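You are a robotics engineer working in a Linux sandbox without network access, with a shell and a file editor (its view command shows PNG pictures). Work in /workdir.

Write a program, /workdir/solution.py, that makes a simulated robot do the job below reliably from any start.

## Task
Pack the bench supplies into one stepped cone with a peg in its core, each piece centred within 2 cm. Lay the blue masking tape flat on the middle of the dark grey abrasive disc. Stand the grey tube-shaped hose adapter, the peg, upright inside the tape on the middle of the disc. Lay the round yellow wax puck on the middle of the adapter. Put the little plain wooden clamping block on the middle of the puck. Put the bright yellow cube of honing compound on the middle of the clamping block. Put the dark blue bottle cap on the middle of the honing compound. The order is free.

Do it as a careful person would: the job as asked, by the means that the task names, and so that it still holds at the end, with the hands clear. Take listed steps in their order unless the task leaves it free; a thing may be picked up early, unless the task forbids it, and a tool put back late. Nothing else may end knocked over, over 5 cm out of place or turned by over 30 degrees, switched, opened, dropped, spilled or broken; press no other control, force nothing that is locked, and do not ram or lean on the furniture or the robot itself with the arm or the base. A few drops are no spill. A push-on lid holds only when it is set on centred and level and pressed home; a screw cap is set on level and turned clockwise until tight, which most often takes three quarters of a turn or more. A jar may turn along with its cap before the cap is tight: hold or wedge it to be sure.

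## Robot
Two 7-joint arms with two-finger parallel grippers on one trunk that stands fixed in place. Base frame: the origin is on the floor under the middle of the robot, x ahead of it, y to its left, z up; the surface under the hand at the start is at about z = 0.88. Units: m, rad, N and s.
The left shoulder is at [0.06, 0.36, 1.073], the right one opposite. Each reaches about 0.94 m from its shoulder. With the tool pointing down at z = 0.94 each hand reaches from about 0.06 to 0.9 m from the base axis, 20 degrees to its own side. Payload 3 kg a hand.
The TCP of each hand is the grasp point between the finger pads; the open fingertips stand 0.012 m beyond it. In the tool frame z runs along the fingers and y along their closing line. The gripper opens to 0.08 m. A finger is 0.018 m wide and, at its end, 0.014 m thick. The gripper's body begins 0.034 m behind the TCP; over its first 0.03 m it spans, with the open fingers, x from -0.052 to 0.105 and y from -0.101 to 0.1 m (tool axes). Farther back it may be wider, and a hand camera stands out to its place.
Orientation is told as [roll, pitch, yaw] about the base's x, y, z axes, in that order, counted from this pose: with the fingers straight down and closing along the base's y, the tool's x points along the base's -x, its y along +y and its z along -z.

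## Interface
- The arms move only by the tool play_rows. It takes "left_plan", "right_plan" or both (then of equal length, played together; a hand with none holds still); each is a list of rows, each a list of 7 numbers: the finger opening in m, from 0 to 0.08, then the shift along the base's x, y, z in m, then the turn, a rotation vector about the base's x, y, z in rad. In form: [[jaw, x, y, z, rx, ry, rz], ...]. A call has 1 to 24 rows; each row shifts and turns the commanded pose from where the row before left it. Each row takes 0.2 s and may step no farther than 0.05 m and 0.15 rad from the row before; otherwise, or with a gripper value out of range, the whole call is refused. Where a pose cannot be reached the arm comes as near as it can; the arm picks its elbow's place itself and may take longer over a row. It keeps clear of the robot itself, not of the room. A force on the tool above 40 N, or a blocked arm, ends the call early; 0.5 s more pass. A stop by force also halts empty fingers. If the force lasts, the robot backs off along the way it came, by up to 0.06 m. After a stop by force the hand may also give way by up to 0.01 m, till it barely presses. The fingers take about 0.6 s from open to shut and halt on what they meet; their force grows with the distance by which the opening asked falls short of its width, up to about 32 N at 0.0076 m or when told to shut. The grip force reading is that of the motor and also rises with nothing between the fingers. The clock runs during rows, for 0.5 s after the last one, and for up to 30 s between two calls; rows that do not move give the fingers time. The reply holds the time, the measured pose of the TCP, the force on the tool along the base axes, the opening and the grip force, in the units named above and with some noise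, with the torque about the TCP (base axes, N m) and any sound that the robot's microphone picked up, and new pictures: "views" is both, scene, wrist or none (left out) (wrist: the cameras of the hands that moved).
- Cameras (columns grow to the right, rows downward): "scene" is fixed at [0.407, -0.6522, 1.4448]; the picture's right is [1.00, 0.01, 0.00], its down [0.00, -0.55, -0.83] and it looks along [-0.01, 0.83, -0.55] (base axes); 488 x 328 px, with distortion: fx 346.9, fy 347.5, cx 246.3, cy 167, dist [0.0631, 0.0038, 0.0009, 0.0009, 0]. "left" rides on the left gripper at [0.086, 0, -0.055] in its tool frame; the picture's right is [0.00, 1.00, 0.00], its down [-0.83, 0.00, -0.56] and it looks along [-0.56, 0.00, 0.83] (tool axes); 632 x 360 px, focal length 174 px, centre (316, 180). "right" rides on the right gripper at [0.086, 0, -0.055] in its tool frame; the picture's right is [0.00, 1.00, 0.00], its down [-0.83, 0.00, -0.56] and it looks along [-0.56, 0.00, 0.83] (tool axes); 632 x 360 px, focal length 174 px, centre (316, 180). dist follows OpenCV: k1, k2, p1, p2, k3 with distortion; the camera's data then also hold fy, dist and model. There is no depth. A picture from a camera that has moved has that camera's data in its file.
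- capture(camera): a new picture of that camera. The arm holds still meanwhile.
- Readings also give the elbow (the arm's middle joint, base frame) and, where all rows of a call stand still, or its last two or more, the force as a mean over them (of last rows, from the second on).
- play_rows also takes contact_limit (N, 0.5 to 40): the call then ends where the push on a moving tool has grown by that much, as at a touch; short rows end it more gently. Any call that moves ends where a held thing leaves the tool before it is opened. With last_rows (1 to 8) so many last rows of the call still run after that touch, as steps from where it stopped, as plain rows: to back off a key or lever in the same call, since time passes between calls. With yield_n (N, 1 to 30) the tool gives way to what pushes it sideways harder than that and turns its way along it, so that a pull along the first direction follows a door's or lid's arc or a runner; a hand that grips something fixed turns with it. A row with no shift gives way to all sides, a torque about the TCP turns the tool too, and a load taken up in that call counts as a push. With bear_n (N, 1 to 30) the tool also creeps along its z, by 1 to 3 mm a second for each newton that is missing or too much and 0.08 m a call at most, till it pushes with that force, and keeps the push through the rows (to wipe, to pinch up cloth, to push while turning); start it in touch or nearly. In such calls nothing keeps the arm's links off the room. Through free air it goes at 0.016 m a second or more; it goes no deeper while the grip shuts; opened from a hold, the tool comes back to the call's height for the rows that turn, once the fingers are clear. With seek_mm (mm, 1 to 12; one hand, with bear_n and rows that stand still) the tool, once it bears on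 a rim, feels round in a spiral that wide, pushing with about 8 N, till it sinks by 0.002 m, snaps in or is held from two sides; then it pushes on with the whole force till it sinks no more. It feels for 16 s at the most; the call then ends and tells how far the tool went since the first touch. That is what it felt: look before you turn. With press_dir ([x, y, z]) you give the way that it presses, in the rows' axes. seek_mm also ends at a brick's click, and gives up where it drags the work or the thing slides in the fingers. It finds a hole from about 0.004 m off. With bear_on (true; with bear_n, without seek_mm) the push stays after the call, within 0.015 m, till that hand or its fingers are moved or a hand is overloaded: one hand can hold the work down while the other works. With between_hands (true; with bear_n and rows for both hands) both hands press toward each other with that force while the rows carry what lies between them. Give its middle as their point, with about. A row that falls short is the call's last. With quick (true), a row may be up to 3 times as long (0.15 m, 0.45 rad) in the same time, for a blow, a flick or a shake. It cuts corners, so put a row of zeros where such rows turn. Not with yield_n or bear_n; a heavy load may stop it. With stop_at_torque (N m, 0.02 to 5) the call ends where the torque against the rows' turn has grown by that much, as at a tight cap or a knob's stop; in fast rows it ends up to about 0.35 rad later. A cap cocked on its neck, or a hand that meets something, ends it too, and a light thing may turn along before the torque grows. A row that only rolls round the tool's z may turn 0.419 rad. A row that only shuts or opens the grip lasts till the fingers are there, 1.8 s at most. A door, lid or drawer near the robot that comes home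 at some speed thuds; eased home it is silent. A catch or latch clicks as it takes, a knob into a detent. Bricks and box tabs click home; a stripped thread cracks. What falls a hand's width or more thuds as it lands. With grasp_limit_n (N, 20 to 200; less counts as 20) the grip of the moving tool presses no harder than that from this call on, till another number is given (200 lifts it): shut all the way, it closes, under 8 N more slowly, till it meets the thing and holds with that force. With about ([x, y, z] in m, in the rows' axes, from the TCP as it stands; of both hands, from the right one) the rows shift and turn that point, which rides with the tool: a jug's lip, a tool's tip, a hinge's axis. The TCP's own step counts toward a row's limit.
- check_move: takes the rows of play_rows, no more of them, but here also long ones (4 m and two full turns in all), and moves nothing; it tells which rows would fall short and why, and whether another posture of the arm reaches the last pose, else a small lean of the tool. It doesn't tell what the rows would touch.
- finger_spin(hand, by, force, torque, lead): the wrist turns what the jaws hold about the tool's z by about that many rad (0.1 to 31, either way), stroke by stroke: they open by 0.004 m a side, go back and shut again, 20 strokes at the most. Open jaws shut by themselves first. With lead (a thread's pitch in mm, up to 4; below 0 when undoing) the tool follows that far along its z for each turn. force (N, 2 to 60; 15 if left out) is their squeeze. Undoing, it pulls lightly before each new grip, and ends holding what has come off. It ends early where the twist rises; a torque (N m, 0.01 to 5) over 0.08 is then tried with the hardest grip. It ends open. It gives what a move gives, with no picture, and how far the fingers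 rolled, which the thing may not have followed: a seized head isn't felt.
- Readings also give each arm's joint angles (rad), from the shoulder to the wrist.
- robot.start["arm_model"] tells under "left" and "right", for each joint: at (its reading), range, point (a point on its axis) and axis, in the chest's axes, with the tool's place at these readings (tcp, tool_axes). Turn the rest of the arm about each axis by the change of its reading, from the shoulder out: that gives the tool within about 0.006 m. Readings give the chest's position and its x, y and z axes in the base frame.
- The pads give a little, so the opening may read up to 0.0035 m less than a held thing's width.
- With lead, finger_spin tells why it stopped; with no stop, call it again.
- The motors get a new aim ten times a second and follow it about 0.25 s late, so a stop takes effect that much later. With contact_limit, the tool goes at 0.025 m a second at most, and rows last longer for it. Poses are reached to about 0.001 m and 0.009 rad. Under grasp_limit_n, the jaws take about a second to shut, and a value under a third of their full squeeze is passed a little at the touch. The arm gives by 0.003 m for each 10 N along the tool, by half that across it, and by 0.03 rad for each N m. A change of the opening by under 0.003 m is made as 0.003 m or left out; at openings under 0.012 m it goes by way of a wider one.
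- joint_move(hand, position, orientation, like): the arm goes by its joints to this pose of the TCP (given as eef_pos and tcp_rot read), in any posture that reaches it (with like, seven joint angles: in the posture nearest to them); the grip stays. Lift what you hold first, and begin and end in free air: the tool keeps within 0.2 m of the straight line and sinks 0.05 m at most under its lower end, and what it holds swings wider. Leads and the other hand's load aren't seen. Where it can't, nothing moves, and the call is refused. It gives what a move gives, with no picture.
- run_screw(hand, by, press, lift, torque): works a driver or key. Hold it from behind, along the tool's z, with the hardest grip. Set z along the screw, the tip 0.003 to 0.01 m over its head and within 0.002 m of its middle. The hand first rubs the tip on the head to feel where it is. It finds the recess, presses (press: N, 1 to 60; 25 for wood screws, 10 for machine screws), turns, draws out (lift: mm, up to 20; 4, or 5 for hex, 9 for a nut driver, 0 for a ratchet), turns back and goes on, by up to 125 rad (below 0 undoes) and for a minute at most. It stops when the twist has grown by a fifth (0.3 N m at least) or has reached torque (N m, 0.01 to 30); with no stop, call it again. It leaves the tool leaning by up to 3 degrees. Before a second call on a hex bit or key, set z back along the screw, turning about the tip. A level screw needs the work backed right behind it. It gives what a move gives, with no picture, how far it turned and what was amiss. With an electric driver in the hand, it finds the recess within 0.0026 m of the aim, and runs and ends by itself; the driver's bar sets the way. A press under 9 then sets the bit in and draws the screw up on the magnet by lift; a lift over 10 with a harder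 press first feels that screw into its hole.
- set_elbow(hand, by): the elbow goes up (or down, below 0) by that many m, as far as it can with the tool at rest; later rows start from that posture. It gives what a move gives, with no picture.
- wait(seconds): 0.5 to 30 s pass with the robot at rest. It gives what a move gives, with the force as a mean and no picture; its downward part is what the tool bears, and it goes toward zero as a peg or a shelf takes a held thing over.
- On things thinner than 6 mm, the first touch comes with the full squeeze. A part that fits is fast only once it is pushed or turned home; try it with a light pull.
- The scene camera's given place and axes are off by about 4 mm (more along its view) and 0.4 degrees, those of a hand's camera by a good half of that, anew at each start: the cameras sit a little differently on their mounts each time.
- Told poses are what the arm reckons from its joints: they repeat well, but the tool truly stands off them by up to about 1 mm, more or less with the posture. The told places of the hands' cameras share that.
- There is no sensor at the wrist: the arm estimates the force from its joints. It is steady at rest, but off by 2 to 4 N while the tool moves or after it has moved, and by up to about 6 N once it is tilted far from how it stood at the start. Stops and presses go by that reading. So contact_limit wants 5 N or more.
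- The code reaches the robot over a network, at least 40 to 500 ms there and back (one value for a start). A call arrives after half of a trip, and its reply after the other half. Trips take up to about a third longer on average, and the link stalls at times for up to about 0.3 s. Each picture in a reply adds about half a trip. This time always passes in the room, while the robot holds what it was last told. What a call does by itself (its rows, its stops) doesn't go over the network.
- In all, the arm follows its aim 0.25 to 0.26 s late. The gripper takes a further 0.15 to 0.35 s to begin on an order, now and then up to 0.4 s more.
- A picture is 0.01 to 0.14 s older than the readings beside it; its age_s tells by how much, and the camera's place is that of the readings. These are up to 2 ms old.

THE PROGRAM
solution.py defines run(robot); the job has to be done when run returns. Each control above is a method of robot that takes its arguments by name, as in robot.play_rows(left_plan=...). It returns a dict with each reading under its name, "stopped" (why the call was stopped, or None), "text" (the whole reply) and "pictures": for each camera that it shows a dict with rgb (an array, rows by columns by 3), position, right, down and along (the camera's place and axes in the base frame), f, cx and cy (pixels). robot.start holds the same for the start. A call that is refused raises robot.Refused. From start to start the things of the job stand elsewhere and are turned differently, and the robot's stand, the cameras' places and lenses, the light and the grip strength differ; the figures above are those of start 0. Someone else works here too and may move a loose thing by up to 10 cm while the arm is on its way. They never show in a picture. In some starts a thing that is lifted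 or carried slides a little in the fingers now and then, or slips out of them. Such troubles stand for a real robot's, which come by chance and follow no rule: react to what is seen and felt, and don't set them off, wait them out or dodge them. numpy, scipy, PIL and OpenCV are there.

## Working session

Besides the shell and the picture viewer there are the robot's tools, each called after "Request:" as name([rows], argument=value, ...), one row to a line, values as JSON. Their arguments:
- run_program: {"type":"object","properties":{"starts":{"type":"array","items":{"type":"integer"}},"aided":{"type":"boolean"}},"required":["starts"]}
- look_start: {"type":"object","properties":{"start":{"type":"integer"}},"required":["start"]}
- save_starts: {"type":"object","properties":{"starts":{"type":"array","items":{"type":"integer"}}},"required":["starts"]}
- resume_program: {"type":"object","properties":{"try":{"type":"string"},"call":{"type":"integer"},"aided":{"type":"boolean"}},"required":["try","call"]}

Start 0 reads:
time: 0.0
left_eef_pos: [0.5329, 0.3404, 1.1944]
left_tcp_rot: [-0.002, 0.0, 0.0]
left_contact_force: [0.0, 0.0, 0.0]
left_ft_torque: [0.0, 0.0, 0.0]
left_opening: 0.08
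left_finger_force: 0.1
left_joint angles: [0.031, -0.278, 0.009, 2.056, 0.003, 1.365, 0.038]
left_elbow: [0.0531, 0.3602, 1.4001]
right_eef_pos: [0.6234, -0.1302, 1.1755]
right_tcp_rot: [0.002, 0.0, 0.0]
right_contact_force: [0.0, 0.0, 0.0]
right_ft_torque: [0.0, 0.0, 0.0]
right_opening: 0.08
right_finger_force: 0.0
right_joint angles: [0.309, 0.147, 0.086, 1.614, -0.012, 1.382, 0.394]
right_elbow: [0.1789, -0.3149, 1.3739]
chest position: [-0.0, -0.0, 1.0728]
chest axes: [[1.0, -0.0002, 0.0], [0.0002, 1.0, 0.0], [0.0, 0.0, 1.0]]
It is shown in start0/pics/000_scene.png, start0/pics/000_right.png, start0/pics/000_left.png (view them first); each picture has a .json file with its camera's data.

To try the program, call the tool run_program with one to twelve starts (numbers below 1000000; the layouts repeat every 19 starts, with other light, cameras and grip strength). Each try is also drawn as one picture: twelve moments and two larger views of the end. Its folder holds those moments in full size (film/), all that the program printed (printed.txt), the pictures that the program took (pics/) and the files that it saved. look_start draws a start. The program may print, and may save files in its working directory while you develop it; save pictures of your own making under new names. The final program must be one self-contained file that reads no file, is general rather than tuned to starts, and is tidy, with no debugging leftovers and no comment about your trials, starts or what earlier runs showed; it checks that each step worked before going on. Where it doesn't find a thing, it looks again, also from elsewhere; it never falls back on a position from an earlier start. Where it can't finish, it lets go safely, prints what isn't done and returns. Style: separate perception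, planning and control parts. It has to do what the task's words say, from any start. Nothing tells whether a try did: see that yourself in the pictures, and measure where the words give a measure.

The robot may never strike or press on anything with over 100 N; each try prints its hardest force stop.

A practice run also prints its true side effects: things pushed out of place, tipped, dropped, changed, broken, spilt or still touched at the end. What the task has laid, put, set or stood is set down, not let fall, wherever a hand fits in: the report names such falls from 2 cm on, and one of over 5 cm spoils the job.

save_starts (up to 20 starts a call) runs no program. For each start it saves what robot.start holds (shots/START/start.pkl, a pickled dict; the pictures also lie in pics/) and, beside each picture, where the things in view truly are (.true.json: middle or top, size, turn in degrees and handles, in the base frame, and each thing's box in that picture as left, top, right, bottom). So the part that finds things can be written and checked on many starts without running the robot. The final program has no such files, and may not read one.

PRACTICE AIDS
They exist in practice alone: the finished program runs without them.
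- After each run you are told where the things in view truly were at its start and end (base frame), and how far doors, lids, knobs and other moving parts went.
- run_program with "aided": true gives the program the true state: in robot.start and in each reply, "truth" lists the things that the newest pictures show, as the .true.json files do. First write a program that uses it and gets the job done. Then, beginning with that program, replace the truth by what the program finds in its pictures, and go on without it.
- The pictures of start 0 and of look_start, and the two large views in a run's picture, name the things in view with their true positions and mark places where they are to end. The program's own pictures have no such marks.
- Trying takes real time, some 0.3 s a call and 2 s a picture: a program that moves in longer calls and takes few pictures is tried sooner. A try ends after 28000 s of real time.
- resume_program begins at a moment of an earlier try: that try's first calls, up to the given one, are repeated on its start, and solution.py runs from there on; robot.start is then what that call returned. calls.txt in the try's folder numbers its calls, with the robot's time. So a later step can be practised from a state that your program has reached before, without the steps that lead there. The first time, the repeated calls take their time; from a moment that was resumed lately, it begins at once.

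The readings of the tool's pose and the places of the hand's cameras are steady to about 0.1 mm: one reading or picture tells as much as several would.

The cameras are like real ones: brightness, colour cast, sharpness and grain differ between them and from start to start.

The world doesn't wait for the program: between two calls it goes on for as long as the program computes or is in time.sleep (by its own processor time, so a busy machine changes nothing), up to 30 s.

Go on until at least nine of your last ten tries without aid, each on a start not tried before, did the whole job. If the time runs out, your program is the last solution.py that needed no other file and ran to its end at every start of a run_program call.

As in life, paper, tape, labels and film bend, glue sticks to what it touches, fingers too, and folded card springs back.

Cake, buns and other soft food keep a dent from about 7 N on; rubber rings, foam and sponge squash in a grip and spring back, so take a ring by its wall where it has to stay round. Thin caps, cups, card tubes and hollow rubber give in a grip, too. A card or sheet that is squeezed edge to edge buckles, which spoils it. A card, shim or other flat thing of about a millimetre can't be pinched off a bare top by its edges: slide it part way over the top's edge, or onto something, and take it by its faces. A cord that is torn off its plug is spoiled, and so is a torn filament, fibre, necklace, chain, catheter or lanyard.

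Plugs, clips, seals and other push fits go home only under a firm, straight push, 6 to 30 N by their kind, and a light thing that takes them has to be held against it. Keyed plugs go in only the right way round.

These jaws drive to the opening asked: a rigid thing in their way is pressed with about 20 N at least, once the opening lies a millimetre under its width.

```bash
cd /workdir; ls -laR . | head -50; cat start0/pics/*.json; nproc; free -g; python3 -c "import numpy, scipy, cv2, PIL; print(numpy.__version__, scipy.__version__, cv2.__version__, PIL.__version__)"; python3 --version; pip list 2>/dev/null
```

```text
.:
total 16
drwxr-xr-x  4 agent agent 4096 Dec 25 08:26 .
drwxr-xr-x 22 root  root  4096 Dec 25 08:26 ..
drwxr-xr-x  2 agent agent 4096 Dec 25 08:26 pics
drwxr-xr-x  3 agent agent 4096 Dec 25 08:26 start0

./pics:
total 8
drwxr-xr-x 2 agent agent 4096 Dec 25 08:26 .
drwxr-xr-x 4 agent agent 4096 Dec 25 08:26 ..

./start0:
total 12
drwxr-xr-x 3 agent agent 4096 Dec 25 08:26 .
drwxr-xr-x 4 agent agent 4096 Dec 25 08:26 ..
drwxr-xr-x 2 agent agent 4096 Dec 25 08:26 pics

./start0/pics:
total 952
drwxr-xr-x 2 agent agent   4096 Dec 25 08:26 .
drwxr-xr-x 3 agent agent   4096 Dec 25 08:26 ..
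-rw-r--r-- 1 agent agent    196 Jan  1  1970 000_left.json
-rw-r--r-- 1 agent agent 316325 Jan  1  1970 000_left.png
-rw-r--r-- 1 agent agent    198 Jan  1  1970 000_right.json
-rw-r--r-- 1 agent agent 348927 Jan  1  1970 000_right.png
-rw-r--r-- 1 agent agent    269 Jan  1  1970 000_scene.json
-rw-r--r-- 1 agent agent 282169 Jan  1  1970 000_scene.png
{"position": [0.4474, 0.341, 1.2485], "right": [-0.0015, 1.0, -0.0036], "down": [0.8276, 0.0033, 0.5613], "along": [0.5614, -0.0021, -0.8276], "f": 174.2, "cx": 316.0, "cy": 180.0, "age_s": 0.037}{"position": [0.5378, -0.1299, 1.2306], "right": [-0.0023, 1.0, -0.0018], "down": [0.8275, 0.0029, 0.5614], "along": [0.5614, -0.0002, -0.8275], "f": 174.2, "cx": 316.0, "cy": 180.0, "age_s": 0.043}{"position": [0.407, -0.6522, 1.4448], "right": [1.0, 0.0068, 0.0], "down": [0.0038, -0.5518, -0.834], "along": [-0.0057, 0.834, -0.5518], "f": 346.9, "cx": 246.3, "cy": 167.0, "fy": 347.5, "dist": [0.0631, 0.0038, 0.0009, 0.0009, 0], "model": "radial", "age_s": 0.045}2
               total        used        free      shared  buff/cache   available
Mem:               3           0           3           0           0           3
Swap:              0           0           0
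2.3.5 1.16.1 4.12.0 12.3.0
Python 3.13.15
```

View /workdir/start0/pics/000_scene.png

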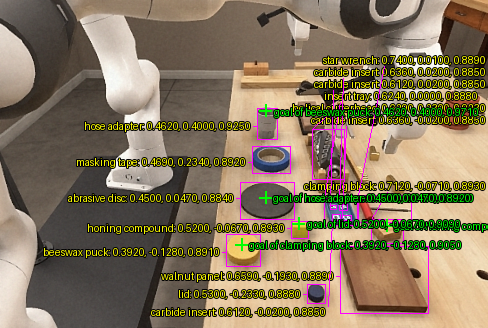

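View /workdir/start0/pics/000_right.png

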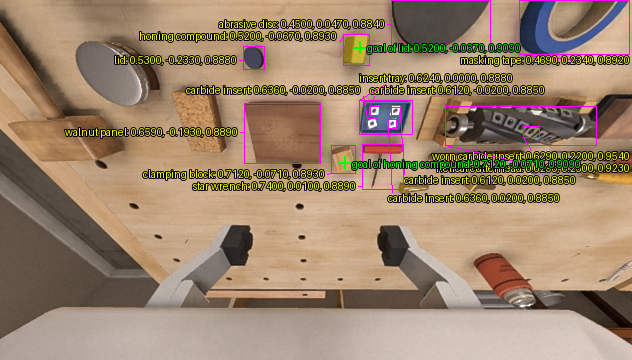

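View /workdir/start0/pics/000_left.png

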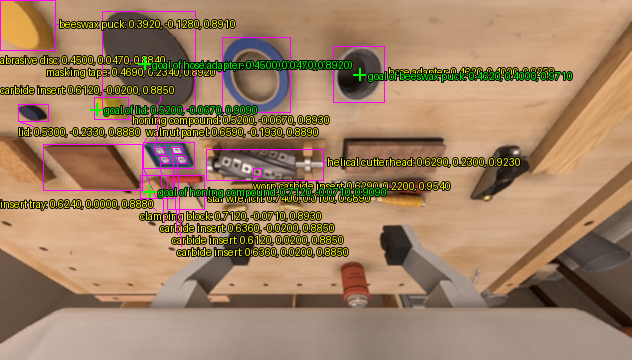

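Request:
save_starts(starts=[0,1,2,3,4,5,6,7,8,9,10,11,12,13,14,15,16,17,18,19])

```text
shots/0: start.pkl, pics/000_scene.true.json, pics/000_right.true.json, pics/000_left.true.json
shots/1: start.pkl, pics/000_scene.true.json, pics/000_right.true.json, pics/000_left.true.json
shots/2: start.pkl, pics/000_scene.true.json, pics/000_right.true.json, pics/000_left.true.json
shots/3: start.pkl, pics/000_scene.true.json, pics/000_right.true.json, pics/000_left.true.json
shots/4: start.pkl, pics/000_scene.true.json, pics/000_right.true.json, pics/000_left.true.json
shots/5: start.pkl, pics/000_scene.true.json, pics/000_right.true.json, pics/000_left.true.json
shots/6: start.pkl, pics/000_scene.true.json, pics/000_right.true.json, pics/000_left.true.json
shots/7: start.pkl, pics/000_scene.true.json, pics/000_right.true.json, pics/000_left.true.json
shots/8: start.pkl, pics/000_scene.true.json, pics/000_right.true.json, pics/000_left.true.json
shots/9: start.pkl, pics/000_scene.true.json, pics/000_right.true.json, pics/000_left.true.json
shots/10: start.pkl, pics/000_scene.true.json, pics/000_right.true.json, pics/000_left.true.json
shots/11: start.pkl, pics/000_scene.true.json, pics/000_right.true.json, pics/000_left.true.json
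shots/12: start.pkl, pics/000_scene.true.json, pics/000_right.true.json, pics/000_left.true.json
shots/13: start.pkl, pics/000_scene.true.json, pics/000_right.true.json, pics/000_left.true.json
shots/14: start.pkl, pics/000_scene.true.json, pics/000_right.true.json, pics/000_left.true.json
shots/15: start.pkl, pics/000_scene.true.json, pics/000_right.true.json, pics/000_left.true.json
shots/16: start.pkl, pics/000_scene.true.json, pics/000_right.true.json, pics/000_left.true.json
shots/17: start.pkl, pics/000_scene.true.json, pics/000_right.true.json, pics/000_left.true.json
shots/18: start.pkl, pics/000_scene.true.json, pics/000_right.true.json, pics/000_left.true.json
shots/19: start.pkl, pics/000_scene.true.json, pics/000_right.true.json, pics/000_left.true.json
```

```bash
cd /workdir; ls -R shots/0; cat shots/0/pics/000_scene.true.json; python3 -c "
import pickle
d=pickle.load(open('shots/0/start.pkl','rb'))
for k,v in d.items():
    if k=='pictures':
        for c,p in v.items():
            print(c,{a:(b if a!='rgb' else b.shape) for a,b in p.items()})
    else: print(k,repr(v))
"
```

```text
shots/0:
pics
start.pkl

shots/0/pics:
000_left.json
000_left.png
000_left.true.json
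000_right.json
000_right.png
000_right.true.json
000_scene.json
000_scene.png
000_scene.true.json
{"time_s": 0.0, "things": [{"name": "masking tape", "centre": [0.469, 0.234, 0.892], "size": [0.112, 0.112, 0.025], "yaw": 14.0, "tilt": 0, "foot_top_z": [0.88, 0.905], "box": [252, 146, 290, 173]}, {"name": "abrasive disc", "centre": [0.45, 0.047, 0.884], "size": [0.137, 0.137, 0.009], "yaw": -90.0, "tilt": 0, "foot_top_z": [0.88, 0.889], "box": [240, 182, 294, 219]}, {"name": "hose adapter", "centre": [0.462, 0.4, 0.925], "size": [0.068, 0.066, 0.09], "yaw": -14.0, "tilt": 0, "foot_top_z": [0.88, 0.97], "box": [257, 108, 277, 139]}, {"name": "beeswax puck", "centre": [0.392, -0.128, 0.891], "size": [0.072, 0.072, 0.022], "yaw": -52.0, "tilt": 0, "foot_top_z": [0.88, 0.902], "box": [226, 234, 260, 266]}, {"name": "clamping block", "centre": [0.712, -0.071, 0.893], "size": [0.048, 0.04, 0.026], "yaw": 19.0, "tilt": 0, "foot_top_z": [0.88, 0.906], "box": [371, 219, 403, 243]}, {"name": "honing compound", "centre": [0.52, -0.067, 0.893], "size": [0.036, 0.04, 0.026], "yaw": -3.0, "tilt": 0, "foot_top_z": [0.88, 0.906], "box": [291, 221, 308, 238]}, {"name": "lid", "centre": [0.53, -0.233, 0.888], "size": [0.03, 0.03, 0.016], "yaw": -90.0, "tilt": 0, "foot_top_z": [0.88, 0.896], "box": [307, 284, 325, 303]}, {"name": "worn carbide insert", "centre": [0.629, 0.22, 0.954], "size": [0.015, 0.015, 0.002], "yaw": -108.0, "tilt": 0, "foot_top_z": [0.952, 0.955]}, {"name": "walnut panel", "centre": [0.659, -0.193, 0.889], "size": [0.14, 0.12, 0.018], "yaw": -90.0, "tilt": 0, "foot_top_z": [0.88, 0.898], "box": [340, 246, 428, 313]}, {"name": "carbide insert", "centre": [0.612, -0.02, 0.885], "size": [0.015, 0.015, 0.002], "yaw": -81.0, "tilt": 0, "foot_top_z": [0.884, 0.886], "box": [332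, 214, 340, 220]}, {"name": "carbide insert", "centre": [0.636, -0.02, 0.885], "size": [0.015, 0.015, 0.002], "yaw": -63.0, "tilt": 0, "foot_top_z": [0.884, 0.886], "box": [342, 215, 351, 220]}, {"name": "helical cutterhead", "centre": [0.629, 0.23, 0.923], "size": [0.25, 0.066, 0.065], "yaw": -90.0, "tilt": 0, "foot_top_z": [0.891, 0.956], "box": [312, 129, 344, 179]}, {"name": "insert tray", "centre": [0.624, 0.0, 0.888], "size": [0.085, 0.06, 0.016], "yaw": -90.0, "tilt": 0, "foot_top_z": [0.88, 0.896], "box": [324, 198, 357, 225]}, {"name": "carbide insert", "centre": [0.612, 0.02, 0.885], "size": [0.015, 0.015, 0.002], "yaw": -90.0, "tilt": 0, "foot_top_z": [0.884, 0.886], "box": [330, 205, 336, 209]}, {"name": "carbide insert", "centre": [0.636, 0.02, 0.885], "size": [0.015, 0.015, 0.002], "yaw": -72.0, "tilt": 0, "foot_top_z": [0.884, 0.886], "box": [339, 204, 347, 210]}, {"name": "star wrench", "centre": [0.74, 0.01, 0.889], "size": [0.08, 0.12, 0.02], "yaw": -90.0, "tilt": 1, "foot_top_z": [0.878, 0.9], "box": [358, 195, 411, 222]}]}stopped None
text 'time: 0.0\nleft_eef_pos: [0.5329, 0.3404, 1.1944]\nleft_tcp_rot: [-0.002, 0.0, 0.0]\nleft_contact_force: [0.0, 0.0, 0.0]\nleft_ft_torque: [0.0, 0.0, 0.0]\nleft_opening: 0.08\nleft_finger_force: 0.1\nleft_joint angles: [0.031, -0.278, 0.009, 2.056, 0.003, 1.365, 0.038]\nleft_elbow: [0.0531, 0.3602, 1.4001]\nright_eef_pos: [0.6234, -0.1302, 1.1755]\nright_tcp_rot: [0.002, 0.0, 0.0]\nright_contact_force: [0.0, 0.0, 0.0]\nright_ft_torque: [0.0, 0.0, 0.0]\nright_opening: 0.08\nright_finger_force: 0.0\nright_joint angles: [0.309, 0.147, 0.086, 1.614, -0.012, 1.382, 0.394]\nright_elbow: [0.1789, -0.3149, 1.3739]\nchest position: [-0.0, -0.0, 1.0728]\nchest axes: [[1.0, -0.0002, 0.0], [0.0002, 1.0, 0.0], [0.0, 0.0, 1.0]]'
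time 0.0
left_eef_pos [0.5329, 0.3404, 1.1944]
left_tcp_rot [-0.002, 0.0, 0.0]
left_contact_force [0.0, 0.0, 0.0]
left_ft_torque [0.0, 0.0, 0.0]
left_opening 0.08
left_finger_force 0.1
left_joint angles [0.031, -0.278, 0.009, 2.056, 0.003, 1.365, 0.038]
left_elbow [0.0531, 0.3602, 1.4001]
right_eef_pos [0.6234, -0.1302, 1.1755]
right_tcp_rot [0.002, 0.0, 0.0]
right_contact_force [0.0, 0.0, 0.0]
right_ft_torque [0.0, 0.0, 0.0]
right_opening 0.08
right_finger_force 0.0
right_joint angles [0.309, 0.147, 0.086, 1.614, -0.012, 1.382, 0.394]
right_elbow [0.1789, -0.3149, 1.3739]
chest position [-0.0, -0.0, 1.0728]
chest axes [[1.0, -0.0002, 0.0], [0.0002, 1.0, 0.0], [0.0, 0.0, 1.0]]
scene {'position': array([ 0.407 , -0.6522,  1.4448]), 'right': array([1.    , 0.0068, 0.    ]), 'down': array([ 0.0038, -0.5518, -0.834 ]), 'along': array([-0.0057,  0.834 , -0.5518]), 'f': 346.9, 'cx': 246.3, 'cy': 167.0, 'fy': 347.5, 'dist': array([0.0631, 0.0038, 0.0009, 0.0009, 0.    ]), 'model': 'radial', 'age_s': 0.045, 'rgb': (328, 488, 3)}
right {'position': array([ 0.5378, -0.1299,  1.2306]), 'right': array([-0.0023,  1.    , -0.0018]), 'down': array([0.8275, 0.0029, 0.5614]), 'along': array([ 5.614e-01, -2.000e-04, -8.275e-01]), 'f': 174.2, 'cx': 316.0, 'cy': 180.0, 'age_s': 0.043, 'rgb': (360, 632, 3)}
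left {'position': array([0.4474, 0.341 , 1.2485]), 'right': array([-0.0015,  1.    , -0.0036]), 'down': array([0.8276, 0.0033, 0.5613]), 'along': array([ 0.5614, -0.0021, -0.8276]), 'f': 174.2, 'cx': 316.0, 'cy': 180.0, 'age_s': 0.037, 'rgb': (360, 632, 3)}
arm_model {'left': {'at': [0.03142, -0.27768, 0.0082, 2.05513, 0.00332, 1.36485, 0.0391], 'range': [[-2.86234, 2.86234], [-1.72788, 1.72788], [-2.86234, 2.86234], [0.10472, 3.03687], [-2.86234, 2.86234], [-0.57596, 3.12414], [-3.64774, 2.07694]], 'point': [[0.06, 0.36, 0.0], [0.06, 0.36, 0.0], [-0.0266, 0.3627, 0.3039], [0.0527, 0.3596, 0.3265], [0.4451, 0.3441, 0.3284], [0.4451, 0.3441, 0.3284], [0.533, 0.3406, 0.2214]], 'axis': [[0.0, 0.0, -1.0], [0.0313, 0.9995, 0.0], [0.274, -0.0086, -0.9617], [0.0393, 0.9992, 0.0023], [-0.978, 0.038, 0.2052], [0.0386, 0.9993, -0.001], [0.0008, 0.001, 1.0]], 'slides': [False, False, False, False, False, False, False], 'tcp': [0.5329, 0.3405, 0.1214], 'tool_axes': [[-1.0, -0.0005, 0.0008], [-0.0005, 1.0, -0.001], [-0.0008, -0.001, -1.0]]}, 'right': {'at': [0.30823, 0.14678, 0.0857, 1.61356, -0.01169, 1.38195, 0.39427], 'range': [[-2.86234, 2.86234], [-1.72788, 1.72788], [-2.86234, 2.86234], [0.10472, 3.03687], [-2.86234, 2.86234], [-0.57596, 3.12414], [-3.64774, 2.07694]], 'point': [[0.06, -0.36, 0.0], [0.06, -0.36, 0.0], [0.104, -0.346, 0.3126], [0.1794, -0.3146, 0.3006], [0.5421, -0.1643, 0.3095], [0.5421, -0.1643, 0.3095], [0.6233, -0.1303, 0.2025]], 'axis': [[0.0, 0.0, 1.0], [-0.3034, 0.9529, 0.0], [0.1393, 0.0444, 0.9893], [-0.383, 0.9237, 0.0125], [0.9064, 0.3784, -0.1879], [-0.385, 0.9229, 0.0011], [-0.0005, 0.0009, -1.0]], 'slides': [False, False, False, False, False, False, False], 'tcp': [0.6232, -0.1302, 0.1025], 'tool_axes': [[-1.0, -0.001, 0.0005], [-0.001, 1.0, 0.0009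], [-0.0005, 0.0009, -1.0]]}}
```

```bash
cd /workdir; cat > /tmp/t.py <<'E'
import json,pickle,numpy as np
N=["abrasive disc","masking tape","hose adapter","beeswax puck","clamping block","honing compound","lid"]
for s in range(20):
    th={}
    others={}
    for c in ['scene','left','right']:
        for t in json.load(open(f'shots/{s}/pics/000_{c}.true.json'))['things']:
            if t['name'] in N: th.setdefault(t['name'],dict(t,cams=[]))['cams'].append(c[0] if 'box' in t else c[0]+'?')
            else: others[t['name']]=t
    d=pickle.load(open(f'shots/{s}/start.pkl','rb'))
    print('==',s,d['left_eef_pos'],d['right_eef_pos'],d['left_tcp_rot'],d['right_tcp_rot'],d['chest position'],d['pictures']['scene']['position'],d['pictures']['scene']['along'],d['pictures']['scene']['f'],d['pictures']['left']['f'])
    for n in N:
        t=th.get(n)
        print('  ',n, t and (t['centre'],t['size'],t['yaw'],t['tilt'],t['foot_top_z'],t['cams']))
    print('   others',[(k,v['centre'][:2]) for k,v in others.items() if 'carbide' not in k])
E
python3 /tmp/t.py
```

```text
== 0 [0.5329, 0.3404, 1.1944] [0.6234, -0.1302, 1.1755] [-0.002, 0.0, 0.0] [0.002, 0.0, 0.0] [-0.0, -0.0, 1.0728] [ 0.407  -0.6522  1.4448] [-0.0057  0.834  -0.5518] 346.9 174.2
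   abrasive disc ([0.45, 0.047, 0.884], [0.137, 0.137, 0.009], -90.0, 0, [0.88, 0.889], ['s', 'l', 'r'])
   masking tape ([0.469, 0.234, 0.892], [0.112, 0.112, 0.025], 14.0, 0, [0.88, 0.905], ['s', 'l', 'r'])
   hose adapter ([0.462, 0.4, 0.925], [0.068, 0.066, 0.09], -14.0, 0, [0.88, 0.97], ['s', 'l', 'r?'])
   beeswax puck ([0.392, -0.128, 0.891], [0.072, 0.072, 0.022], -52.0, 0, [0.88, 0.902], ['s', 'l', 'r?'])
   clamping block ([0.712, -0.071, 0.893], [0.048, 0.04, 0.026], 19.0, 0, [0.88, 0.906], ['s', 'l', 'r'])
   honing compound ([0.52, -0.067, 0.893], [0.036, 0.04, 0.026], -3.0, 0, [0.88, 0.906], ['s', 'l', 'r'])
   lid ([0.53, -0.233, 0.888], [0.03, 0.03, 0.016], -90.0, 0, [0.88, 0.896], ['s', 'l', 'r'])
   others [('walnut panel', [0.659, -0.193]), ('helical cutterhead', [0.629, 0.23]), ('insert tray', [0.624, 0.0]), ('star wrench', [0.74, 0.01])]
== 1 [0.5103, 0.4064, 1.1469] [0.544, -0.0432, 1.1715] [0.002, 0.002, -0.002] [0.002, 0.0, 0.0] [0.0, -0.0001, 1.0731] [-0.0391  1.3095  1.678 ] [ 0.344  -0.793  -0.5028] 437.5 174.2
   abrasive disc ([0.45, 0.11, 0.884], [0.137, 0.137, 0.009], -90.0, 0, [0.88, 0.889], ['s', 'l', 'r'])
   masking tape ([0.409, 0.249, 0.892], [0.112, 0.112, 0.025], 88.0, 0, [0.88, 0.905], ['s', 'l', 'r'])
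   hose adapter ([0.523, 0.667, 0.925], [0.068, 0.066, 0.09], 123.0, 0, [0.88, 0.97], ['s', 'l', 'r?'])
   beeswax puck ([0.384, -0.051, 0.891], [0.072, 0.072, 0.022], 58.0, 0, [0.88, 0.902], ['s', 'l', 'r'])
   clamping block ([0.554, -0.097, 0.893], [0.048, 0.04, 0.026], 14.0, 0, [0.88, 0.906], ['s', 'l', 'r'])
   honing compound ([0.455, -0.163, 0.893], [0.036, 0.04, 0.026], 89.0, 0, [0.88, 0.906], ['s', 'l?', 'r'])
   lid ([0.53, -0.17, 0.888], [0.03, 0.03, 0.016], -90.0, 0, [0.88, 0.896], ['s', 'l', 'r'])
   others [('waterstone', [0.624, 0.51]), ('insert tray', [0.624, 0.0]), ('helical cutterhead', [0.629, 0.23]), ('walnut panel', [0.659, -0.13])]
== 2 [0.4838, 0.2999, 1.1711] [0.5567, -0.1599, 1.2148] [0.0, 0.0, -0.002] [0.0, 0.0, 0.0] [0.0002, 0.0001, 1.0729] [0.8683 0.6922 1.5639] [-0.5129 -0.647  -0.5642] 384.7 174.2
   abrasive disc ([0.425, 0.073, 0.884], [0.137, 0.137, 0.009], 72.0, 0, [0.88, 0.889], ['s', 'l', 'r'])
   masking tape ([0.4, 0.272, 0.892], [0.112, 0.112, 0.025], -41.0, 0, [0.88, 0.905], ['s', 'l', 'r'])
   hose adapter ([0.387, 0.409, 0.925], [0.068, 0.066, 0.09], -103.0, 0, [0.88, 0.97], ['s', 'l', 'r?'])
   beeswax puck ([0.405, -0.259, 0.891], [0.072, 0.072, 0.022], 72.0, 0, [0.88, 0.902], ['s', 'l', 'r'])
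   clamping block ([0.735, -0.104, 0.893], [0.048, 0.04, 0.026], -121.0, 0, [0.88, 0.906], ['s', 'l', 'r'])
   honing compound ([0.379, -0.155, 0.893], [0.036, 0.04, 0.026], -66.0, 0, [0.88, 0.906], ['s', 'l', 'r'])
   lid ([0.586, -0.28, 0.888], [0.03, 0.03, 0.016], -90.0, 0, [0.88, 0.896], ['s', 'l', 'r'])
   others [('helical cutterhead', [0.629, 0.23]), ('cutterhead cradle', [0.629, 0.22]), ('walnut panel', [0.715, -0.24]), ('waterstone', [0.624, 0.51]), ('insert tray', [0.624, 0.0]), ('brass brush', [0.711, 0.219])]
== 3 [0.4898, 0.1559, 1.167] [0.4685, -0.2367, 1.1169] [0.0, 0.0, 0.0] [0.0, 0.0, 0.0] [0.0001, 0.0, 1.0729] [0.9605 0.505  1.6431] [-0.6787 -0.4333 -0.593 ] 395.1 174.2
   abrasive disc ([0.45, -0.064, 0.884], [0.137, 0.137, 0.009], -5.0, 0, [0.88, 0.889], ['s', 'l', 'r'])
   masking tape ([0.418, 0.177, 0.892], [0.112, 0.112, 0.025], -172.0, 0, [0.88, 0.905], ['s', 'l', 'r'])
   hose adapter ([0.327, 0.418, 0.925], [0.068, 0.066, 0.09], -124.0, 0, [0.88, 0.97], ['s', 'l', 'r?'])
   beeswax puck ([0.364, -0.422, 0.891], [0.072, 0.072, 0.022], -80.0, 0, [0.88, 0.902], ['s', 'l?', 'r'])
   clamping block ([0.613, -0.167, 0.893], [0.048, 0.04, 0.026], -11.0, 0, [0.88, 0.906], ['s', 'l', 'r'])
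   honing compound ([0.312, -0.226, 0.893], [0.036, 0.04, 0.026], 2.0, 0, [0.88, 0.906], ['s', 'l?', 'r'])
   lid ([0.48, -0.361, 0.888], [0.03, 0.03, 0.016], -90.0, 0, [0.88, 0.896], ['s', 'l', 'r'])
   others [('helical cutterhead', [0.579, 0.18]), ('walnut panel', [0.609, -0.321]), ('cutterhead cradle', [0.579, 0.17]), ('insert tray', [0.574, -0.05]), ('brass brush', [0.661, 0.169])]
== 4 [0.6334, 0.2367, 1.1909] [0.5889, -0.2049, 1.1505] [0.001, 0.0, 0.0] [0.0, 0.0, -0.002] [-0.0001, -0.0002, 1.073] [0.4903 0.7406 1.722 ] [-0.2738 -0.6069 -0.7461] 315.0 174.2
   abrasive disc ([0.382, 0.04, 0.884], [0.137, 0.137, 0.009], -43.0, 0, [0.88, 0.889], ['s', 'l?', 'r'])
   masking tape ([0.451, 0.225, 0.892], [0.112, 0.112, 0.025], -97.0, 0, [0.88, 0.905], ['s', 'l', 'r'])
   hose adapter ([0.378, 0.473, 0.925], [0.068, 0.066, 0.09], -7.0, 0, [0.88, 0.97], ['s', 'l?', 'r?'])
   beeswax puck ([0.321, -0.19, 0.891], [0.072, 0.072, 0.022], -162.0, 0, [0.88, 0.902], ['s', 'l?', 'r?'])
   clamping block ([0.455, -0.169, 0.893], [0.048, 0.04, 0.026], -26.0, 0, [0.88, 0.906], ['s', 'l', 'r'])
   honing compound ([0.297, -0.32, 0.893], [0.036, 0.04, 0.026], -96.0, 0, [0.88, 0.906], ['s', 'l?', 'r?'])
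   lid ([0.442, -0.23, 0.888], [0.03, 0.03, 0.016], -90.0, 0, [0.88, 0.896], ['s', 'l?', 'r'])
   others [('insert screw', [0.579, 0.27]), ('walnut panel', [0.571, -0.19]), ('helical cutterhead', [0.579, 0.28]), ('sanding block', [0.546, -0.35]), ('brass brush', [0.661, 0.269]), ('cutterhead cradle', [0.579, 0.27]), ('bench dog', [0.742, 0.159])]
== 5 [0.5176, 0.1145, 1.1531] [0.4492, -0.2494, 1.1649] [0.0, 0.002, 0.0] [0.0, 0.0, 0.0] [-0.0, -0.0001, 1.0732] [1.0095 0.3959 1.6173] [-0.665  -0.4067 -0.6264] 411.2 174.2
   abrasive disc ([0.514, -0.095, 0.884], [0.137, 0.137, 0.009], -85.0, 0, [0.88, 0.889], ['s', 'l', 'r'])
   masking tape ([0.435, 0.098, 0.892], [0.112, 0.112, 0.025], 99.0, 0, [0.88, 0.905], ['s', 'l', 'r'])
   hose adapter ([0.484, 0.323, 0.925], [0.068, 0.066, 0.09], -164.0, 0, [0.88, 0.97], ['s', 'l', 'r'])
   beeswax puck ([0.707, -0.164, 0.891], [0.072, 0.072, 0.022], -159.0, 0, [0.88, 0.902], ['s', 'l', 'r'])
   clamping block ([0.415, -0.31, 0.893], [0.048, 0.04, 0.026], 71.0, 0, [0.88, 0.906], ['s', 'l', 'r'])
   honing compound ([0.556, -0.282, 0.893], [0.036, 0.04, 0.026], -106.0, 0, [0.88, 0.906], ['s', 'l', 'r'])
   lid ([0.58, -0.336, 0.888], [0.03, 0.03, 0.016], -90.0, 0, [0.88, 0.896], ['s', 'l', 'r'])
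   others [('helical cutterhead', [0.679, 0.23]), ('cutterhead cradle', [0.679, 0.22]), ('insert tray', [0.674, 0.0]), ('star wrench', [0.79, 0.01])]
== 6 [0.5518, 0.3817, 1.1769] [0.5967, -0.1088, 1.2189] [0.0, 0.0, 0.0] [0.0, -0.002, -0.002] [0.0, -0.0002, 1.0732] [1.2853 0.1049 1.6633] [-0.7729  0.0142 -0.6344] 416.8 174.2
   abrasive disc ([0.433, 0.106, 0.884], [0.137, 0.137, 0.009], -75.0, 0, [0.88, 0.889], ['s', 'l', 'r'])
   masking tape ([0.424, 0.288, 0.892], [0.112, 0.112, 0.025], 10.0, 0, [0.88, 0.905], ['s', 'l', 'r'])
   hose adapter ([0.302, 0.608, 0.925], [0.068, 0.066, 0.09], 82.0, 0, [0.88, 0.97], ['s', 'l?', 'r?'])
   beeswax puck ([0.367, -0.134, 0.891], [0.072, 0.072, 0.022], -3.0, 0, [0.88, 0.902], ['s', 'l?', 'r?'])
   clamping block ([0.715, -0.094, 0.893], [0.048, 0.04, 0.026], -35.0, 0, [0.88, 0.906], ['s', 'l', 'r'])
   honing compound ([0.3, -0.353, 0.893], [0.036, 0.04, 0.026], 108.0, 0, [0.88, 0.906], ['s', 'l?', 'r?'])
   lid ([0.48, -0.183, 0.888], [0.03, 0.03, 0.016], -90.0, 0, [0.88, 0.896], ['s', 'l?', 'r'])
   others [('helical cutterhead', [0.579, 0.23]), ('waterstone', [0.574, 0.51]), ('cutterhead cradle', [0.579, 0.22]), ('walnut panel', [0.609, -0.143]), ('bench chisel', [0.659, 0.504]), ('insert tray', [0.574, 0.0])]
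== 7 [0.4335, 0.3874, 1.1344] [0.5225, -0.0431, 1.1501] [0.0, 0.0, 0.0] [0.0, 0.0, 0.0] [0.0001, 0.0002, 1.0731] [0.0109 0.8989 1.5271] [ 0.4231 -0.7085 -0.5648] 435.3 174.2
   abrasive disc ([0.46, 0.13, 0.884], [0.137, 0.137, 0.009], -92.0, 0, [0.88, 0.889], ['s', 'l', 'r'])
   masking tape ([0.437, 0.393, 0.892], [0.112, 0.112, 0.025], 96.0, 0, [0.88, 0.905], ['s', 'l', 'r'])
   hose adapter ([0.49, 0.592, 0.925], [0.068, 0.066, 0.09], 88.0, 0, [0.88, 0.97], ['s', 'l', 'r?'])
   beeswax puck ([0.376, -0.059, 0.891], [0.072, 0.072, 0.022], -122.0, 0, [0.88, 0.902], ['s', 'l', 'r'])
   clamping block ([0.48, -0.103, 0.893], [0.048, 0.04, 0.026], 66.0, 0, [0.88, 0.906], ['s', 'l', 'r'])
   honing compound ([0.466, -0.177, 0.893], [0.036, 0.04, 0.026], -151.0, 0, [0.88, 0.906], ['s', 'l', 'r'])
   lid ([0.53, -0.175, 0.888], [0.03, 0.03, 0.016], -90.0, 0, [0.88, 0.896], ['s', 'l', 'r'])
   others [('insert tray', [0.624, 0.05]), ('walnut panel', [0.659, -0.135]), ('helical cutterhead', [0.629, 0.28]), ('star wrench', [0.74, 0.06])]
== 8 [0.5119, 0.1973, 1.1544] [0.517, -0.1997, 1.2089] [0.0, 0.0, 0.0] [0.0, 0.0, -0.002] [-0.0001, 0.0, 1.0729] [ 0.9118 -0.4196  1.6197] [-0.5675  0.4406 -0.6956] 333.8 174.2
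   abrasive disc ([0.382, -0.025, 0.884], [0.137, 0.137, 0.009], 93.0, 0, [0.88, 0.889], ['s', 'l', 'r'])
   masking tape ([0.508, 0.29, 0.892], [0.112, 0.112, 0.025], 179.0, 0, [0.88, 0.905], ['s', 'l', 'r'])
   hose adapter ([0.462, 0.463, 0.925], [0.068, 0.066, 0.09], -141.0, 0, [0.88, 0.97], ['s', 'l', 'r?'])
   beeswax puck ([0.451, -0.159, 0.891], [0.072, 0.072, 0.022], 79.0, 0, [0.88, 0.902], ['s', 'l', 'r'])
   clamping block ([0.624, -0.123, 0.893], [0.048, 0.04, 0.026], 0.0, 0, [0.88, 0.906], ['s', 'l', 'r'])
   honing compound ([0.435, -0.29, 0.893], [0.036, 0.04, 0.026], 21.0, 0, [0.88, 0.906], ['s', 'l', 'r'])
   lid ([0.53, -0.315, 0.888], [0.03, 0.03, 0.016], -90.0, 0, [0.88, 0.896], ['s', 'l', 'r'])
   others [('helical cutterhead', [0.629, 0.23]), ('cutterhead cradle', [0.629, 0.22]), ('brass brush', [0.711, 0.219]), ('insert tray', [0.624, 0.0]), ('walnut panel', [0.659, -0.275])]
== 9 [0.5757, 0.1132, 1.1515] [0.5587, -0.3926, 1.1843] [0.0, 0.0, 0.0] [0.0, 0.0, 0.0] [-0.0001, 0.0001, 1.0731] [1.0075 0.3935 1.6087] [-0.7012 -0.3844 -0.6005] 349.9 174.2
   abrasive disc ([0.464, -0.027, 0.884], [0.137, 0.137, 0.009], -89.0, 0, [0.88, 0.889], ['s', 'l', 'r'])
   masking tape ([0.384, 0.119, 0.892], [0.112, 0.112, 0.025], -174.0, 0, [0.88, 0.905], ['s', 'l', 'r'])
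   hose adapter ([0.391, 0.406, 0.925], [0.068, 0.066, 0.09], -163.0, 0, [0.88, 0.97], ['s', 'l?', 'r?'])
   beeswax puck ([0.42, -0.265, 0.891], [0.072, 0.072, 0.022], -96.0, 0, [0.88, 0.902], ['s', 'l', 'r'])
   clamping block ([0.545, -0.246, 0.893], [0.048, 0.04, 0.026], 75.0, 0, [0.88, 0.906], ['s', 'l', 'r'])
   honing compound ([0.414, -0.38, 0.893], [0.036, 0.04, 0.026], -36.0, 0, [0.88, 0.906], ['s', 'l?', 'r'])
   lid ([0.53, -0.313, 0.888], [0.03, 0.03, 0.016], -90.0, 0, [0.88, 0.896], ['s', 'l', 'r'])
   others [('helical cutterhead', [0.629, 0.23]), ('cutterhead cradle', [0.629, 0.22]), ('insert tray', [0.624, 0.0]), ('wax tin lid', [0.554, -0.533]), ('sanding block', [0.634, -0.433])]
== 10 [0.537, 0.2216, 1.2068] [0.5239, -0.2206, 1.2024] [0.0, 0.0, -0.002] [0.0, 0.0, 0.0] [-0.0001, -0.0001, 1.073] [1.3423 0.6601 1.7147] [-0.7651 -0.3904 -0.512 ] 437.5 174.2
   abrasive disc ([0.39, 0.024, 0.884], [0.137, 0.137, 0.009], 31.0, 0, [0.88, 0.889], ['s', 'l', 'r'])
   masking tape ([0.349, 0.247, 0.892], [0.112, 0.112, 0.025], -106.0, 0, [0.88, 0.905], ['s', 'l', 'r'])
   hose adapter ([0.413, 0.547, 0.925], [0.068, 0.066, 0.09], 164.0, 0, [0.88, 0.97], ['s', 'l', 'r?'])
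   beeswax puck ([0.331, -0.144, 0.891], [0.072, 0.072, 0.022], 179.0, 0, [0.88, 0.902], ['s', 'l?', 'r?'])
   clamping block ([0.616, -0.071, 0.893], [0.048, 0.04, 0.026], -19.0, 0, [0.88, 0.906], ['s', 'l', 'r'])
   honing compound ([0.439, -0.341, 0.893], [0.036, 0.04, 0.026], -80.0, 0, [0.88, 0.906], ['s', 'l', 'r'])
   lid ([0.438, -0.23, 0.888], [0.03, 0.03, 0.016], -90.0, 0, [0.88, 0.896], ['s', 'l', 'r'])
   others [('helical cutterhead', [0.579, 0.28]), ('walnut panel', [0.567, -0.19]), ('cutterhead cradle', [0.579, 0.27]), ('sanding block', [0.542, -0.35]), ('brass brush', [0.661, 0.269]), ('insert tray', [0.574, 0.05])]
== 11 [0.6276, 0.2029, 1.1924] [0.475, -0.2405, 1.1592] [0.0, 0.0, 0.0] [0.0, -0.002, -0.002] [0.0001, 0.0001, 1.073] [0.1589 0.7292 1.4941] [ 0.3607 -0.7385 -0.5697] 434.5 174.2
   abrasive disc ([0.413, -0.016, 0.884], [0.137, 0.137, 0.009], -12.0, 0, [0.88, 0.889], ['s', 'l', 'r'])
   masking tape ([0.5, 0.208, 0.892], [0.112, 0.112, 0.025], -64.0, 0, [0.88, 0.905], ['s', 'l', 'r'])
   hose adapter ([0.495, 0.348, 0.925], [0.068, 0.066, 0.09], 157.0, 0, [0.88, 0.97], ['s', 'l', 'r'])
   beeswax puck ([0.382, -0.185, 0.891], [0.072, 0.072, 0.022], -89.0, 0, [0.88, 0.902], ['s', 'l?', 'r'])
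   clamping block ([0.43, -0.266, 0.893], [0.048, 0.04, 0.026], 81.0, 0, [0.88, 0.906], ['s', 'l?', 'r'])
   honing compound ([0.363, -0.326, 0.893], [0.036, 0.04, 0.026], 118.0, 0, [0.88, 0.906], ['s', 'l?', 'r'])
   lid ([0.495, -0.28, 0.888], [0.03, 0.03, 0.016], -90.0, 0, [0.88, 0.896], ['s', 'l', 'r'])
   others [('helical cutterhead', [0.629, 0.23]), ('cutterhead cradle', [0.629, 0.22]), ('walnut panel', [0.625, -0.24]), ('brass brush', [0.711, 0.219]), ('sanding block', [0.6, -0.4]), ('bench dog', [0.792, 0.109]), ('wax tin lid', [0.52, -0.5])]
== 12 [0.4772, 0.2246, 1.1343] [0.5037, -0.2193, 1.1811] [0.0, 0.0, -0.002] [0.0, 0.0, 0.0] [-0.0001, 0.0001, 1.073] [ 0.9705 -0.0835  1.7312] [-0.5912  0.2211 -0.7756] 378.8 174.2
   abrasive disc ([0.486, 0.036, 0.884], [0.137, 0.137, 0.009], -19.0, 0, [0.88, 0.889], ['s', 'l', 'r'])
   masking tape ([0.393, 0.199, 0.892], [0.112, 0.112, 0.025], 83.0, 0, [0.88, 0.905], ['s', 'l', 'r'])
   hose adapter ([0.529, 0.513, 0.925], [0.068, 0.066, 0.09], 178.0, 0, [0.88, 0.97], ['s', 'l', 'r?'])
   beeswax puck ([0.445, -0.144, 0.891], [0.072, 0.072, 0.022], -46.0, 0, [0.88, 0.902], ['s', 'l', 'r'])
   clamping block ([0.545, -0.168, 0.893], [0.048, 0.04, 0.026], 140.0, 0, [0.88, 0.906], ['s', 'l', 'r'])
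   honing compound ([0.369, -0.335, 0.893], [0.036, 0.04, 0.026], 157.0, 0, [0.88, 0.906], ['s', 'l?', 'r'])
   lid ([0.53, -0.239, 0.888], [0.03, 0.03, 0.016], -90.0, 0, [0.88, 0.896], ['s', 'l', 'r'])
   others [('helical cutterhead', [0.629, 0.18]), ('cutterhead cradle', [0.629, 0.17]), ('walnut panel', [0.659, -0.199]), ('sanding block', [0.634, -0.359]), ('brass brush', [0.711, 0.169]), ('wax tin lid', [0.554, -0.459])]
== 13 [0.5994, 0.2335, 1.1964] [0.5565, -0.2875, 1.1456] [0.0, 0.0, 0.0] [-0.001, 0.0, 0.0] [-0.0001, -0.0001, 1.073] [ 1.1932 -0.0645  1.6572] [-0.7126  0.1516 -0.685 ] 364.9 174.2
   abrasive disc ([0.456, -0.05, 0.884], [0.137, 0.137, 0.009], 37.0, 0, [0.88, 0.889], ['s', 'l', 'r'])
   masking tape ([0.563, 0.127, 0.892], [0.112, 0.112, 0.025], 96.0, 0, [0.88, 0.905], ['s', 'l', 'r'])
   hose adapter ([0.571, 0.519, 0.925], [0.068, 0.066, 0.09], 100.0, 0, [0.88, 0.97], ['s', 'l', 'r?'])
   beeswax puck ([0.498, -0.231, 0.891], [0.072, 0.072, 0.022], 56.0, 0, [0.88, 0.902], ['s', 'l', 'r'])
   clamping block ([0.678, -0.131, 0.893], [0.048, 0.04, 0.026], 136.0, 0, [0.88, 0.906], ['s', 'l', 'r'])
   honing compound ([0.43, -0.405, 0.893], [0.036, 0.04, 0.026], -131.0, 0, [0.88, 0.906], ['s', 'l?', 'r'])
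   lid ([0.58, -0.312, 0.888], [0.03, 0.03, 0.016], -90.0, 0, [0.88, 0.896], ['s', 'l', 'r'])
   others [('helical cutterhead', [0.679, 0.23]), ('walnut panel', [0.709, -0.272]), ('sanding block', [0.684, -0.432]), ('cutterhead cradle', [0.679, 0.22]), ('wax tin lid', [0.604, -0.532]), ('beech blank', [0.474, -0.512]), ('brass brush', [0.761, 0.219]), ('wax tin', [0.604, -0.532])]
== 14 [0.6184, 0.23, 1.1242] [0.5818, -0.1593, 1.1889] [0.0, 0.0, 0.002] [-0.002, 0.0, 0.0] [0.0001, 0.0, 1.073] [0.2917 0.9004 1.4829] [ 0.1127 -0.8362 -0.5367] 358.9 174.2
   abrasive disc ([0.504, 0.0, 0.884], [0.137, 0.137, 0.009], -90.0, 0, [0.88, 0.889], ['s', 'l', 'r'])
   masking tape ([0.499, 0.296, 0.892], [0.112, 0.112, 0.025], 10.0, 0, [0.88, 0.905], ['s', 'l', 'r'])
   hose adapter ([0.505, 0.474, 0.925], [0.068, 0.066, 0.09], 26.0, 0, [0.88, 0.97], ['s', 'l', 'r?'])
   beeswax puck ([0.482, -0.189, 0.891], [0.072, 0.072, 0.022], -69.0, 0, [0.88, 0.902], ['s', 'l', 'r'])
   clamping block ([0.506, -0.308, 0.893], [0.048, 0.04, 0.026], 84.0, 0, [0.88, 0.906], ['s', 'l?', 'r'])
   honing compound ([0.375, -0.129, 0.893], [0.036, 0.04, 0.026], -136.0, 0, [0.88, 0.906], ['s', 'l?', 'r?'])
   lid ([0.584, -0.28, 0.888], [0.03, 0.03, 0.016], -90.0, 0, [0.88, 0.896], ['s', 'l', 'r'])
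   others [('insert screw', [0.629, 0.22]), ('helical cutterhead', [0.629, 0.23]), ('cutterhead cradle', [0.629, 0.22]), ('brass brush', [0.711, 0.219]), ('bench dog', [0.792, 0.109])]
== 15 [0.6287, 0.2848, 1.2157] [0.5886, -0.1622, 1.1378] [0.0, 0.0, 0.0] [0.0, 0.0, 0.0] [-0.0, 0.0, 1.073] [1.0014 0.4337 1.6731] [-0.6242 -0.2924 -0.7245] 383.9 174.2
   abrasive disc ([0.435, 0.047, 0.884], [0.137, 0.137, 0.009], 103.0, 0, [0.88, 0.889], ['s', 'l', 'r'])
   masking tape ([0.541, 0.23, 0.892], [0.112, 0.112, 0.025], 167.0, 0, [0.88, 0.905], ['s', 'l', 'r'])
   hose adapter ([0.576, 0.516, 0.925], [0.068, 0.066, 0.09], 10.0, 0, [0.88, 0.97], ['s', 'l', 'r?'])
   beeswax puck ([0.452, -0.137, 0.891], [0.072, 0.072, 0.022], 139.0, 0, [0.88, 0.902], ['s', 'l', 'r'])
   clamping block ([0.597, -0.072, 0.893], [0.048, 0.04, 0.026], -109.0, 0, [0.88, 0.906], ['s', 'l', 'r'])
   honing compound ([0.497, -0.248, 0.893], [0.036, 0.04, 0.026], 152.0, 0, [0.88, 0.906], ['s', 'l', 'r'])
   lid ([0.58, -0.234, 0.888], [0.03, 0.03, 0.016], -90.0, 0, [0.88, 0.896], ['s', 'l', 'r'])
   others [('walnut panel', [0.709, -0.194]), ('helical cutterhead', [0.679, 0.23]), ('insert tray', [0.674, 0.0]), ('sanding block', [0.684, -0.354])]
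== 16 [0.571, 0.1533, 1.1981] [0.4493, -0.2661, 1.1598] [0.0, 0.0, 0.0] [0.0, 0.0, 0.0] [-0.0, 0.0002, 1.0731] [0.1592 0.8155 1.5074] [ 0.3255 -0.7778 -0.5377] 364.8 174.2
   abrasive disc ([0.465, -0.087, 0.884], [0.137, 0.137, 0.009], 171.0, 0, [0.88, 0.889], ['s', 'l', 'r'])
   masking tape ([0.512, 0.126, 0.892], [0.112, 0.112, 0.025], 112.0, 0, [0.88, 0.905], ['s', 'l', 'r'])
   hose adapter ([0.462, 0.418, 0.925], [0.068, 0.066, 0.09], -87.0, 0, [0.88, 0.97], ['s', 'l', 'r?'])
   beeswax puck ([0.581, -0.236, 0.891], [0.072, 0.072, 0.022], -12.0, 0, [0.88, 0.902], ['s', 'l', 'r'])
   clamping block ([0.623, -0.396, 0.893], [0.048, 0.04, 0.026], -132.0, 0, [0.88, 0.906], ['s', 'l', 'r'])
   honing compound ([0.473, -0.312, 0.893], [0.036, 0.04, 0.026], -50.0, 0, [0.88, 0.906], ['s', 'l', 'r'])
   lid ([0.63, -0.33, 0.888], [0.03, 0.03, 0.016], -90.0, 0, [0.88, 0.896], ['s', 'l', 'r'])
   others [('helical cutterhead', [0.679, 0.18]), ('cutterhead cradle', [0.679, 0.17]), ('brass brush', [0.761, 0.169]), ('beech blank', [0.524, -0.53]), ('insert tray', [0.674, -0.05])]
== 17 [0.4729, 0.2315, 1.1169] [0.4947, -0.1826, 1.1391] [0.002, 0.0, -0.002] [0.0, 0.0, 0.0] [-0.0001, -0.0, 1.073] [0.899  0.7138 1.7086] [-0.445  -0.5858 -0.6773] 370.8 174.2
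   abrasive disc ([0.529, -0.004, 0.884], [0.137, 0.137, 0.009], -16.0, 0, [0.88, 0.889], ['s', 'l', 'r'])
   masking tape ([0.5, 0.159, 0.892], [0.112, 0.112, 0.025], -90.0, 0, [0.88, 0.905], ['s', 'l', 'r'])
   hose adapter ([0.506, 0.497, 0.925], [0.068, 0.066, 0.09], 24.0, 0, [0.88, 0.97], ['s', 'l', 'r?'])
   beeswax puck ([0.446, -0.209, 0.891], [0.072, 0.072, 0.022], -150.0, 0, [0.88, 0.902], ['s', 'l', 'r'])
   clamping block ([0.814, -0.106, 0.893], [0.048, 0.04, 0.026], 101.0, 0, [0.88, 0.906], ['s', 'l', 'r'])
   honing compound ([0.421, -0.341, 0.893], [0.036, 0.04, 0.026], -172.0, 0, [0.88, 0.906], ['s', 'l?', 'r'])
   lid ([0.58, -0.291, 0.888], [0.03, 0.03, 0.016], -90.0, 0, [0.88, 0.896], ['s', 'l', 'r'])
   others [('helical cutterhead', [0.679, 0.28]), ('cutterhead cradle', [0.679, 0.27]), ('walnut panel', [0.709, -0.251]), ('insert tray', [0.674, 0.05]), ('brass brush', [0.761, 0.269])]
== 18 [0.333, 0.0462, 1.1676] [0.4487, -0.4629, 1.2004] [0.0, 0.0, 0.0] [0.0, 0.0, 0.0] [-0.0002, 0.0, 1.0732] [1.0604 0.3085 1.6836] [-0.7028 -0.3158 -0.6374] 330.9 174.2
   abrasive disc ([0.486, -0.146, 0.884], [0.137, 0.137, 0.009], 16.0, 0, [0.88, 0.889], ['s', 'l', 'r'])
   masking tape ([0.391, 0.047, 0.892], [0.112, 0.112, 0.025], -78.0, 0, [0.88, 0.905], ['s', 'l', 'r'])
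   hose adapter ([0.43, 0.387, 0.925], [0.068, 0.066, 0.09], -97.0, 0, [0.88, 0.97], ['s', 'l', 'r?'])
   beeswax puck ([0.359, -0.445, 0.891], [0.072, 0.072, 0.022], 112.0, 0, [0.88, 0.902], ['s', 'l', 'r'])
   clamping block ([0.548, -0.317, 0.893], [0.048, 0.04, 0.026], -43.0, 0, [0.88, 0.906], ['s', 'l', 'r'])
   honing compound ([0.533, -0.513, 0.893], [0.036, 0.04, 0.026], 28.0, 0, [0.88, 0.906], ['s', 'l', 'r'])
   lid ([0.53, -0.402, 0.888], [0.03, 0.03, 0.016], -90.0, 0, [0.88, 0.896], ['s', 'l', 'r'])
   others [('beech blank', [0.424, -0.602]), ('wax tin lid', [0.554, -0.622]), ('sanding block', [0.634, -0.522]), ('wax tin', [0.554, -0.622]), ('walnut panel', [0.659, -0.362]), ('helical cutterhead', [0.629, 0.18])]
== 19 [0.4606, 0.2313, 1.1292] [0.5005, -0.1668, 1.152] [0.0, 0.0, 0.0] [0.0, 0.0, 0.002] [-0.0, -0.0002, 1.0731] [1.0844 0.3936 1.5139] [-0.7492 -0.3539 -0.5599] 437.5 174.2
   abrasive disc ([0.45, 0.047, 0.884], [0.137, 0.137, 0.009], -90.0, 0, [0.88, 0.889], ['s', 'l', 'r'])
   masking tape ([0.469, 0.234, 0.892], [0.112, 0.112, 0.025], 14.0, 0, [0.88, 0.905], ['s', 'l', 'r'])
   hose adapter ([0.462, 0.4, 0.925], [0.068, 0.066, 0.09], -14.0, 0, [0.88, 0.97], ['s', 'l', 'r'])
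   beeswax puck ([0.392, -0.128, 0.891], [0.072, 0.072, 0.022], -52.0, 0, [0.88, 0.902], ['s', 'l', 'r'])
   clamping block ([0.712, -0.071, 0.893], [0.048, 0.04, 0.026], 19.0, 0, [0.88, 0.906], ['s', 'l', 'r'])
   honing compound ([0.52, -0.067, 0.893], [0.036, 0.04, 0.026], -3.0, 0, [0.88, 0.906], ['s', 'l', 'r'])
   lid ([0.53, -0.233, 0.888], [0.03, 0.03, 0.016], -90.0, 0, [0.88, 0.896], ['s', 'l', 'r'])
   others [('insert screw', [0.629, 0.22]), ('helical cutterhead', [0.629, 0.23]), ('cutterhead cradle', [0.629, 0.22]), ('walnut panel', [0.659, -0.193]), ('insert tray', [0.624, 0.0]), ('sanding block', [0.634, -0.353])]
```

```bash
cd /workdir; mkdir -p dev; cat > /tmp/m.py <<'E'
import cv2,numpy as np
for k in range(5):
    rows=[]
    for s in range(4*k,4*k+4):
        ims=[cv2.imread(f'shots/{s}/pics/000_{c}.png') for c in ['scene','right','left']]
        ims=[cv2.copyMakeBorder(i,0,max(0,400-i.shape[0]),0,max(0,640-i.shape[1]),0)[:400,:640] for i in ims]
        r=np.hstack(ims); cv2.putText(r,str(s),(5,390),0,1,(255,255,255),2)
        rows.append(r)
    cv2.imwrite(f'dev/m{k}.png',np.vstack(rows))
E
python3 /tmp/m.py
```

```text
(no output)
```

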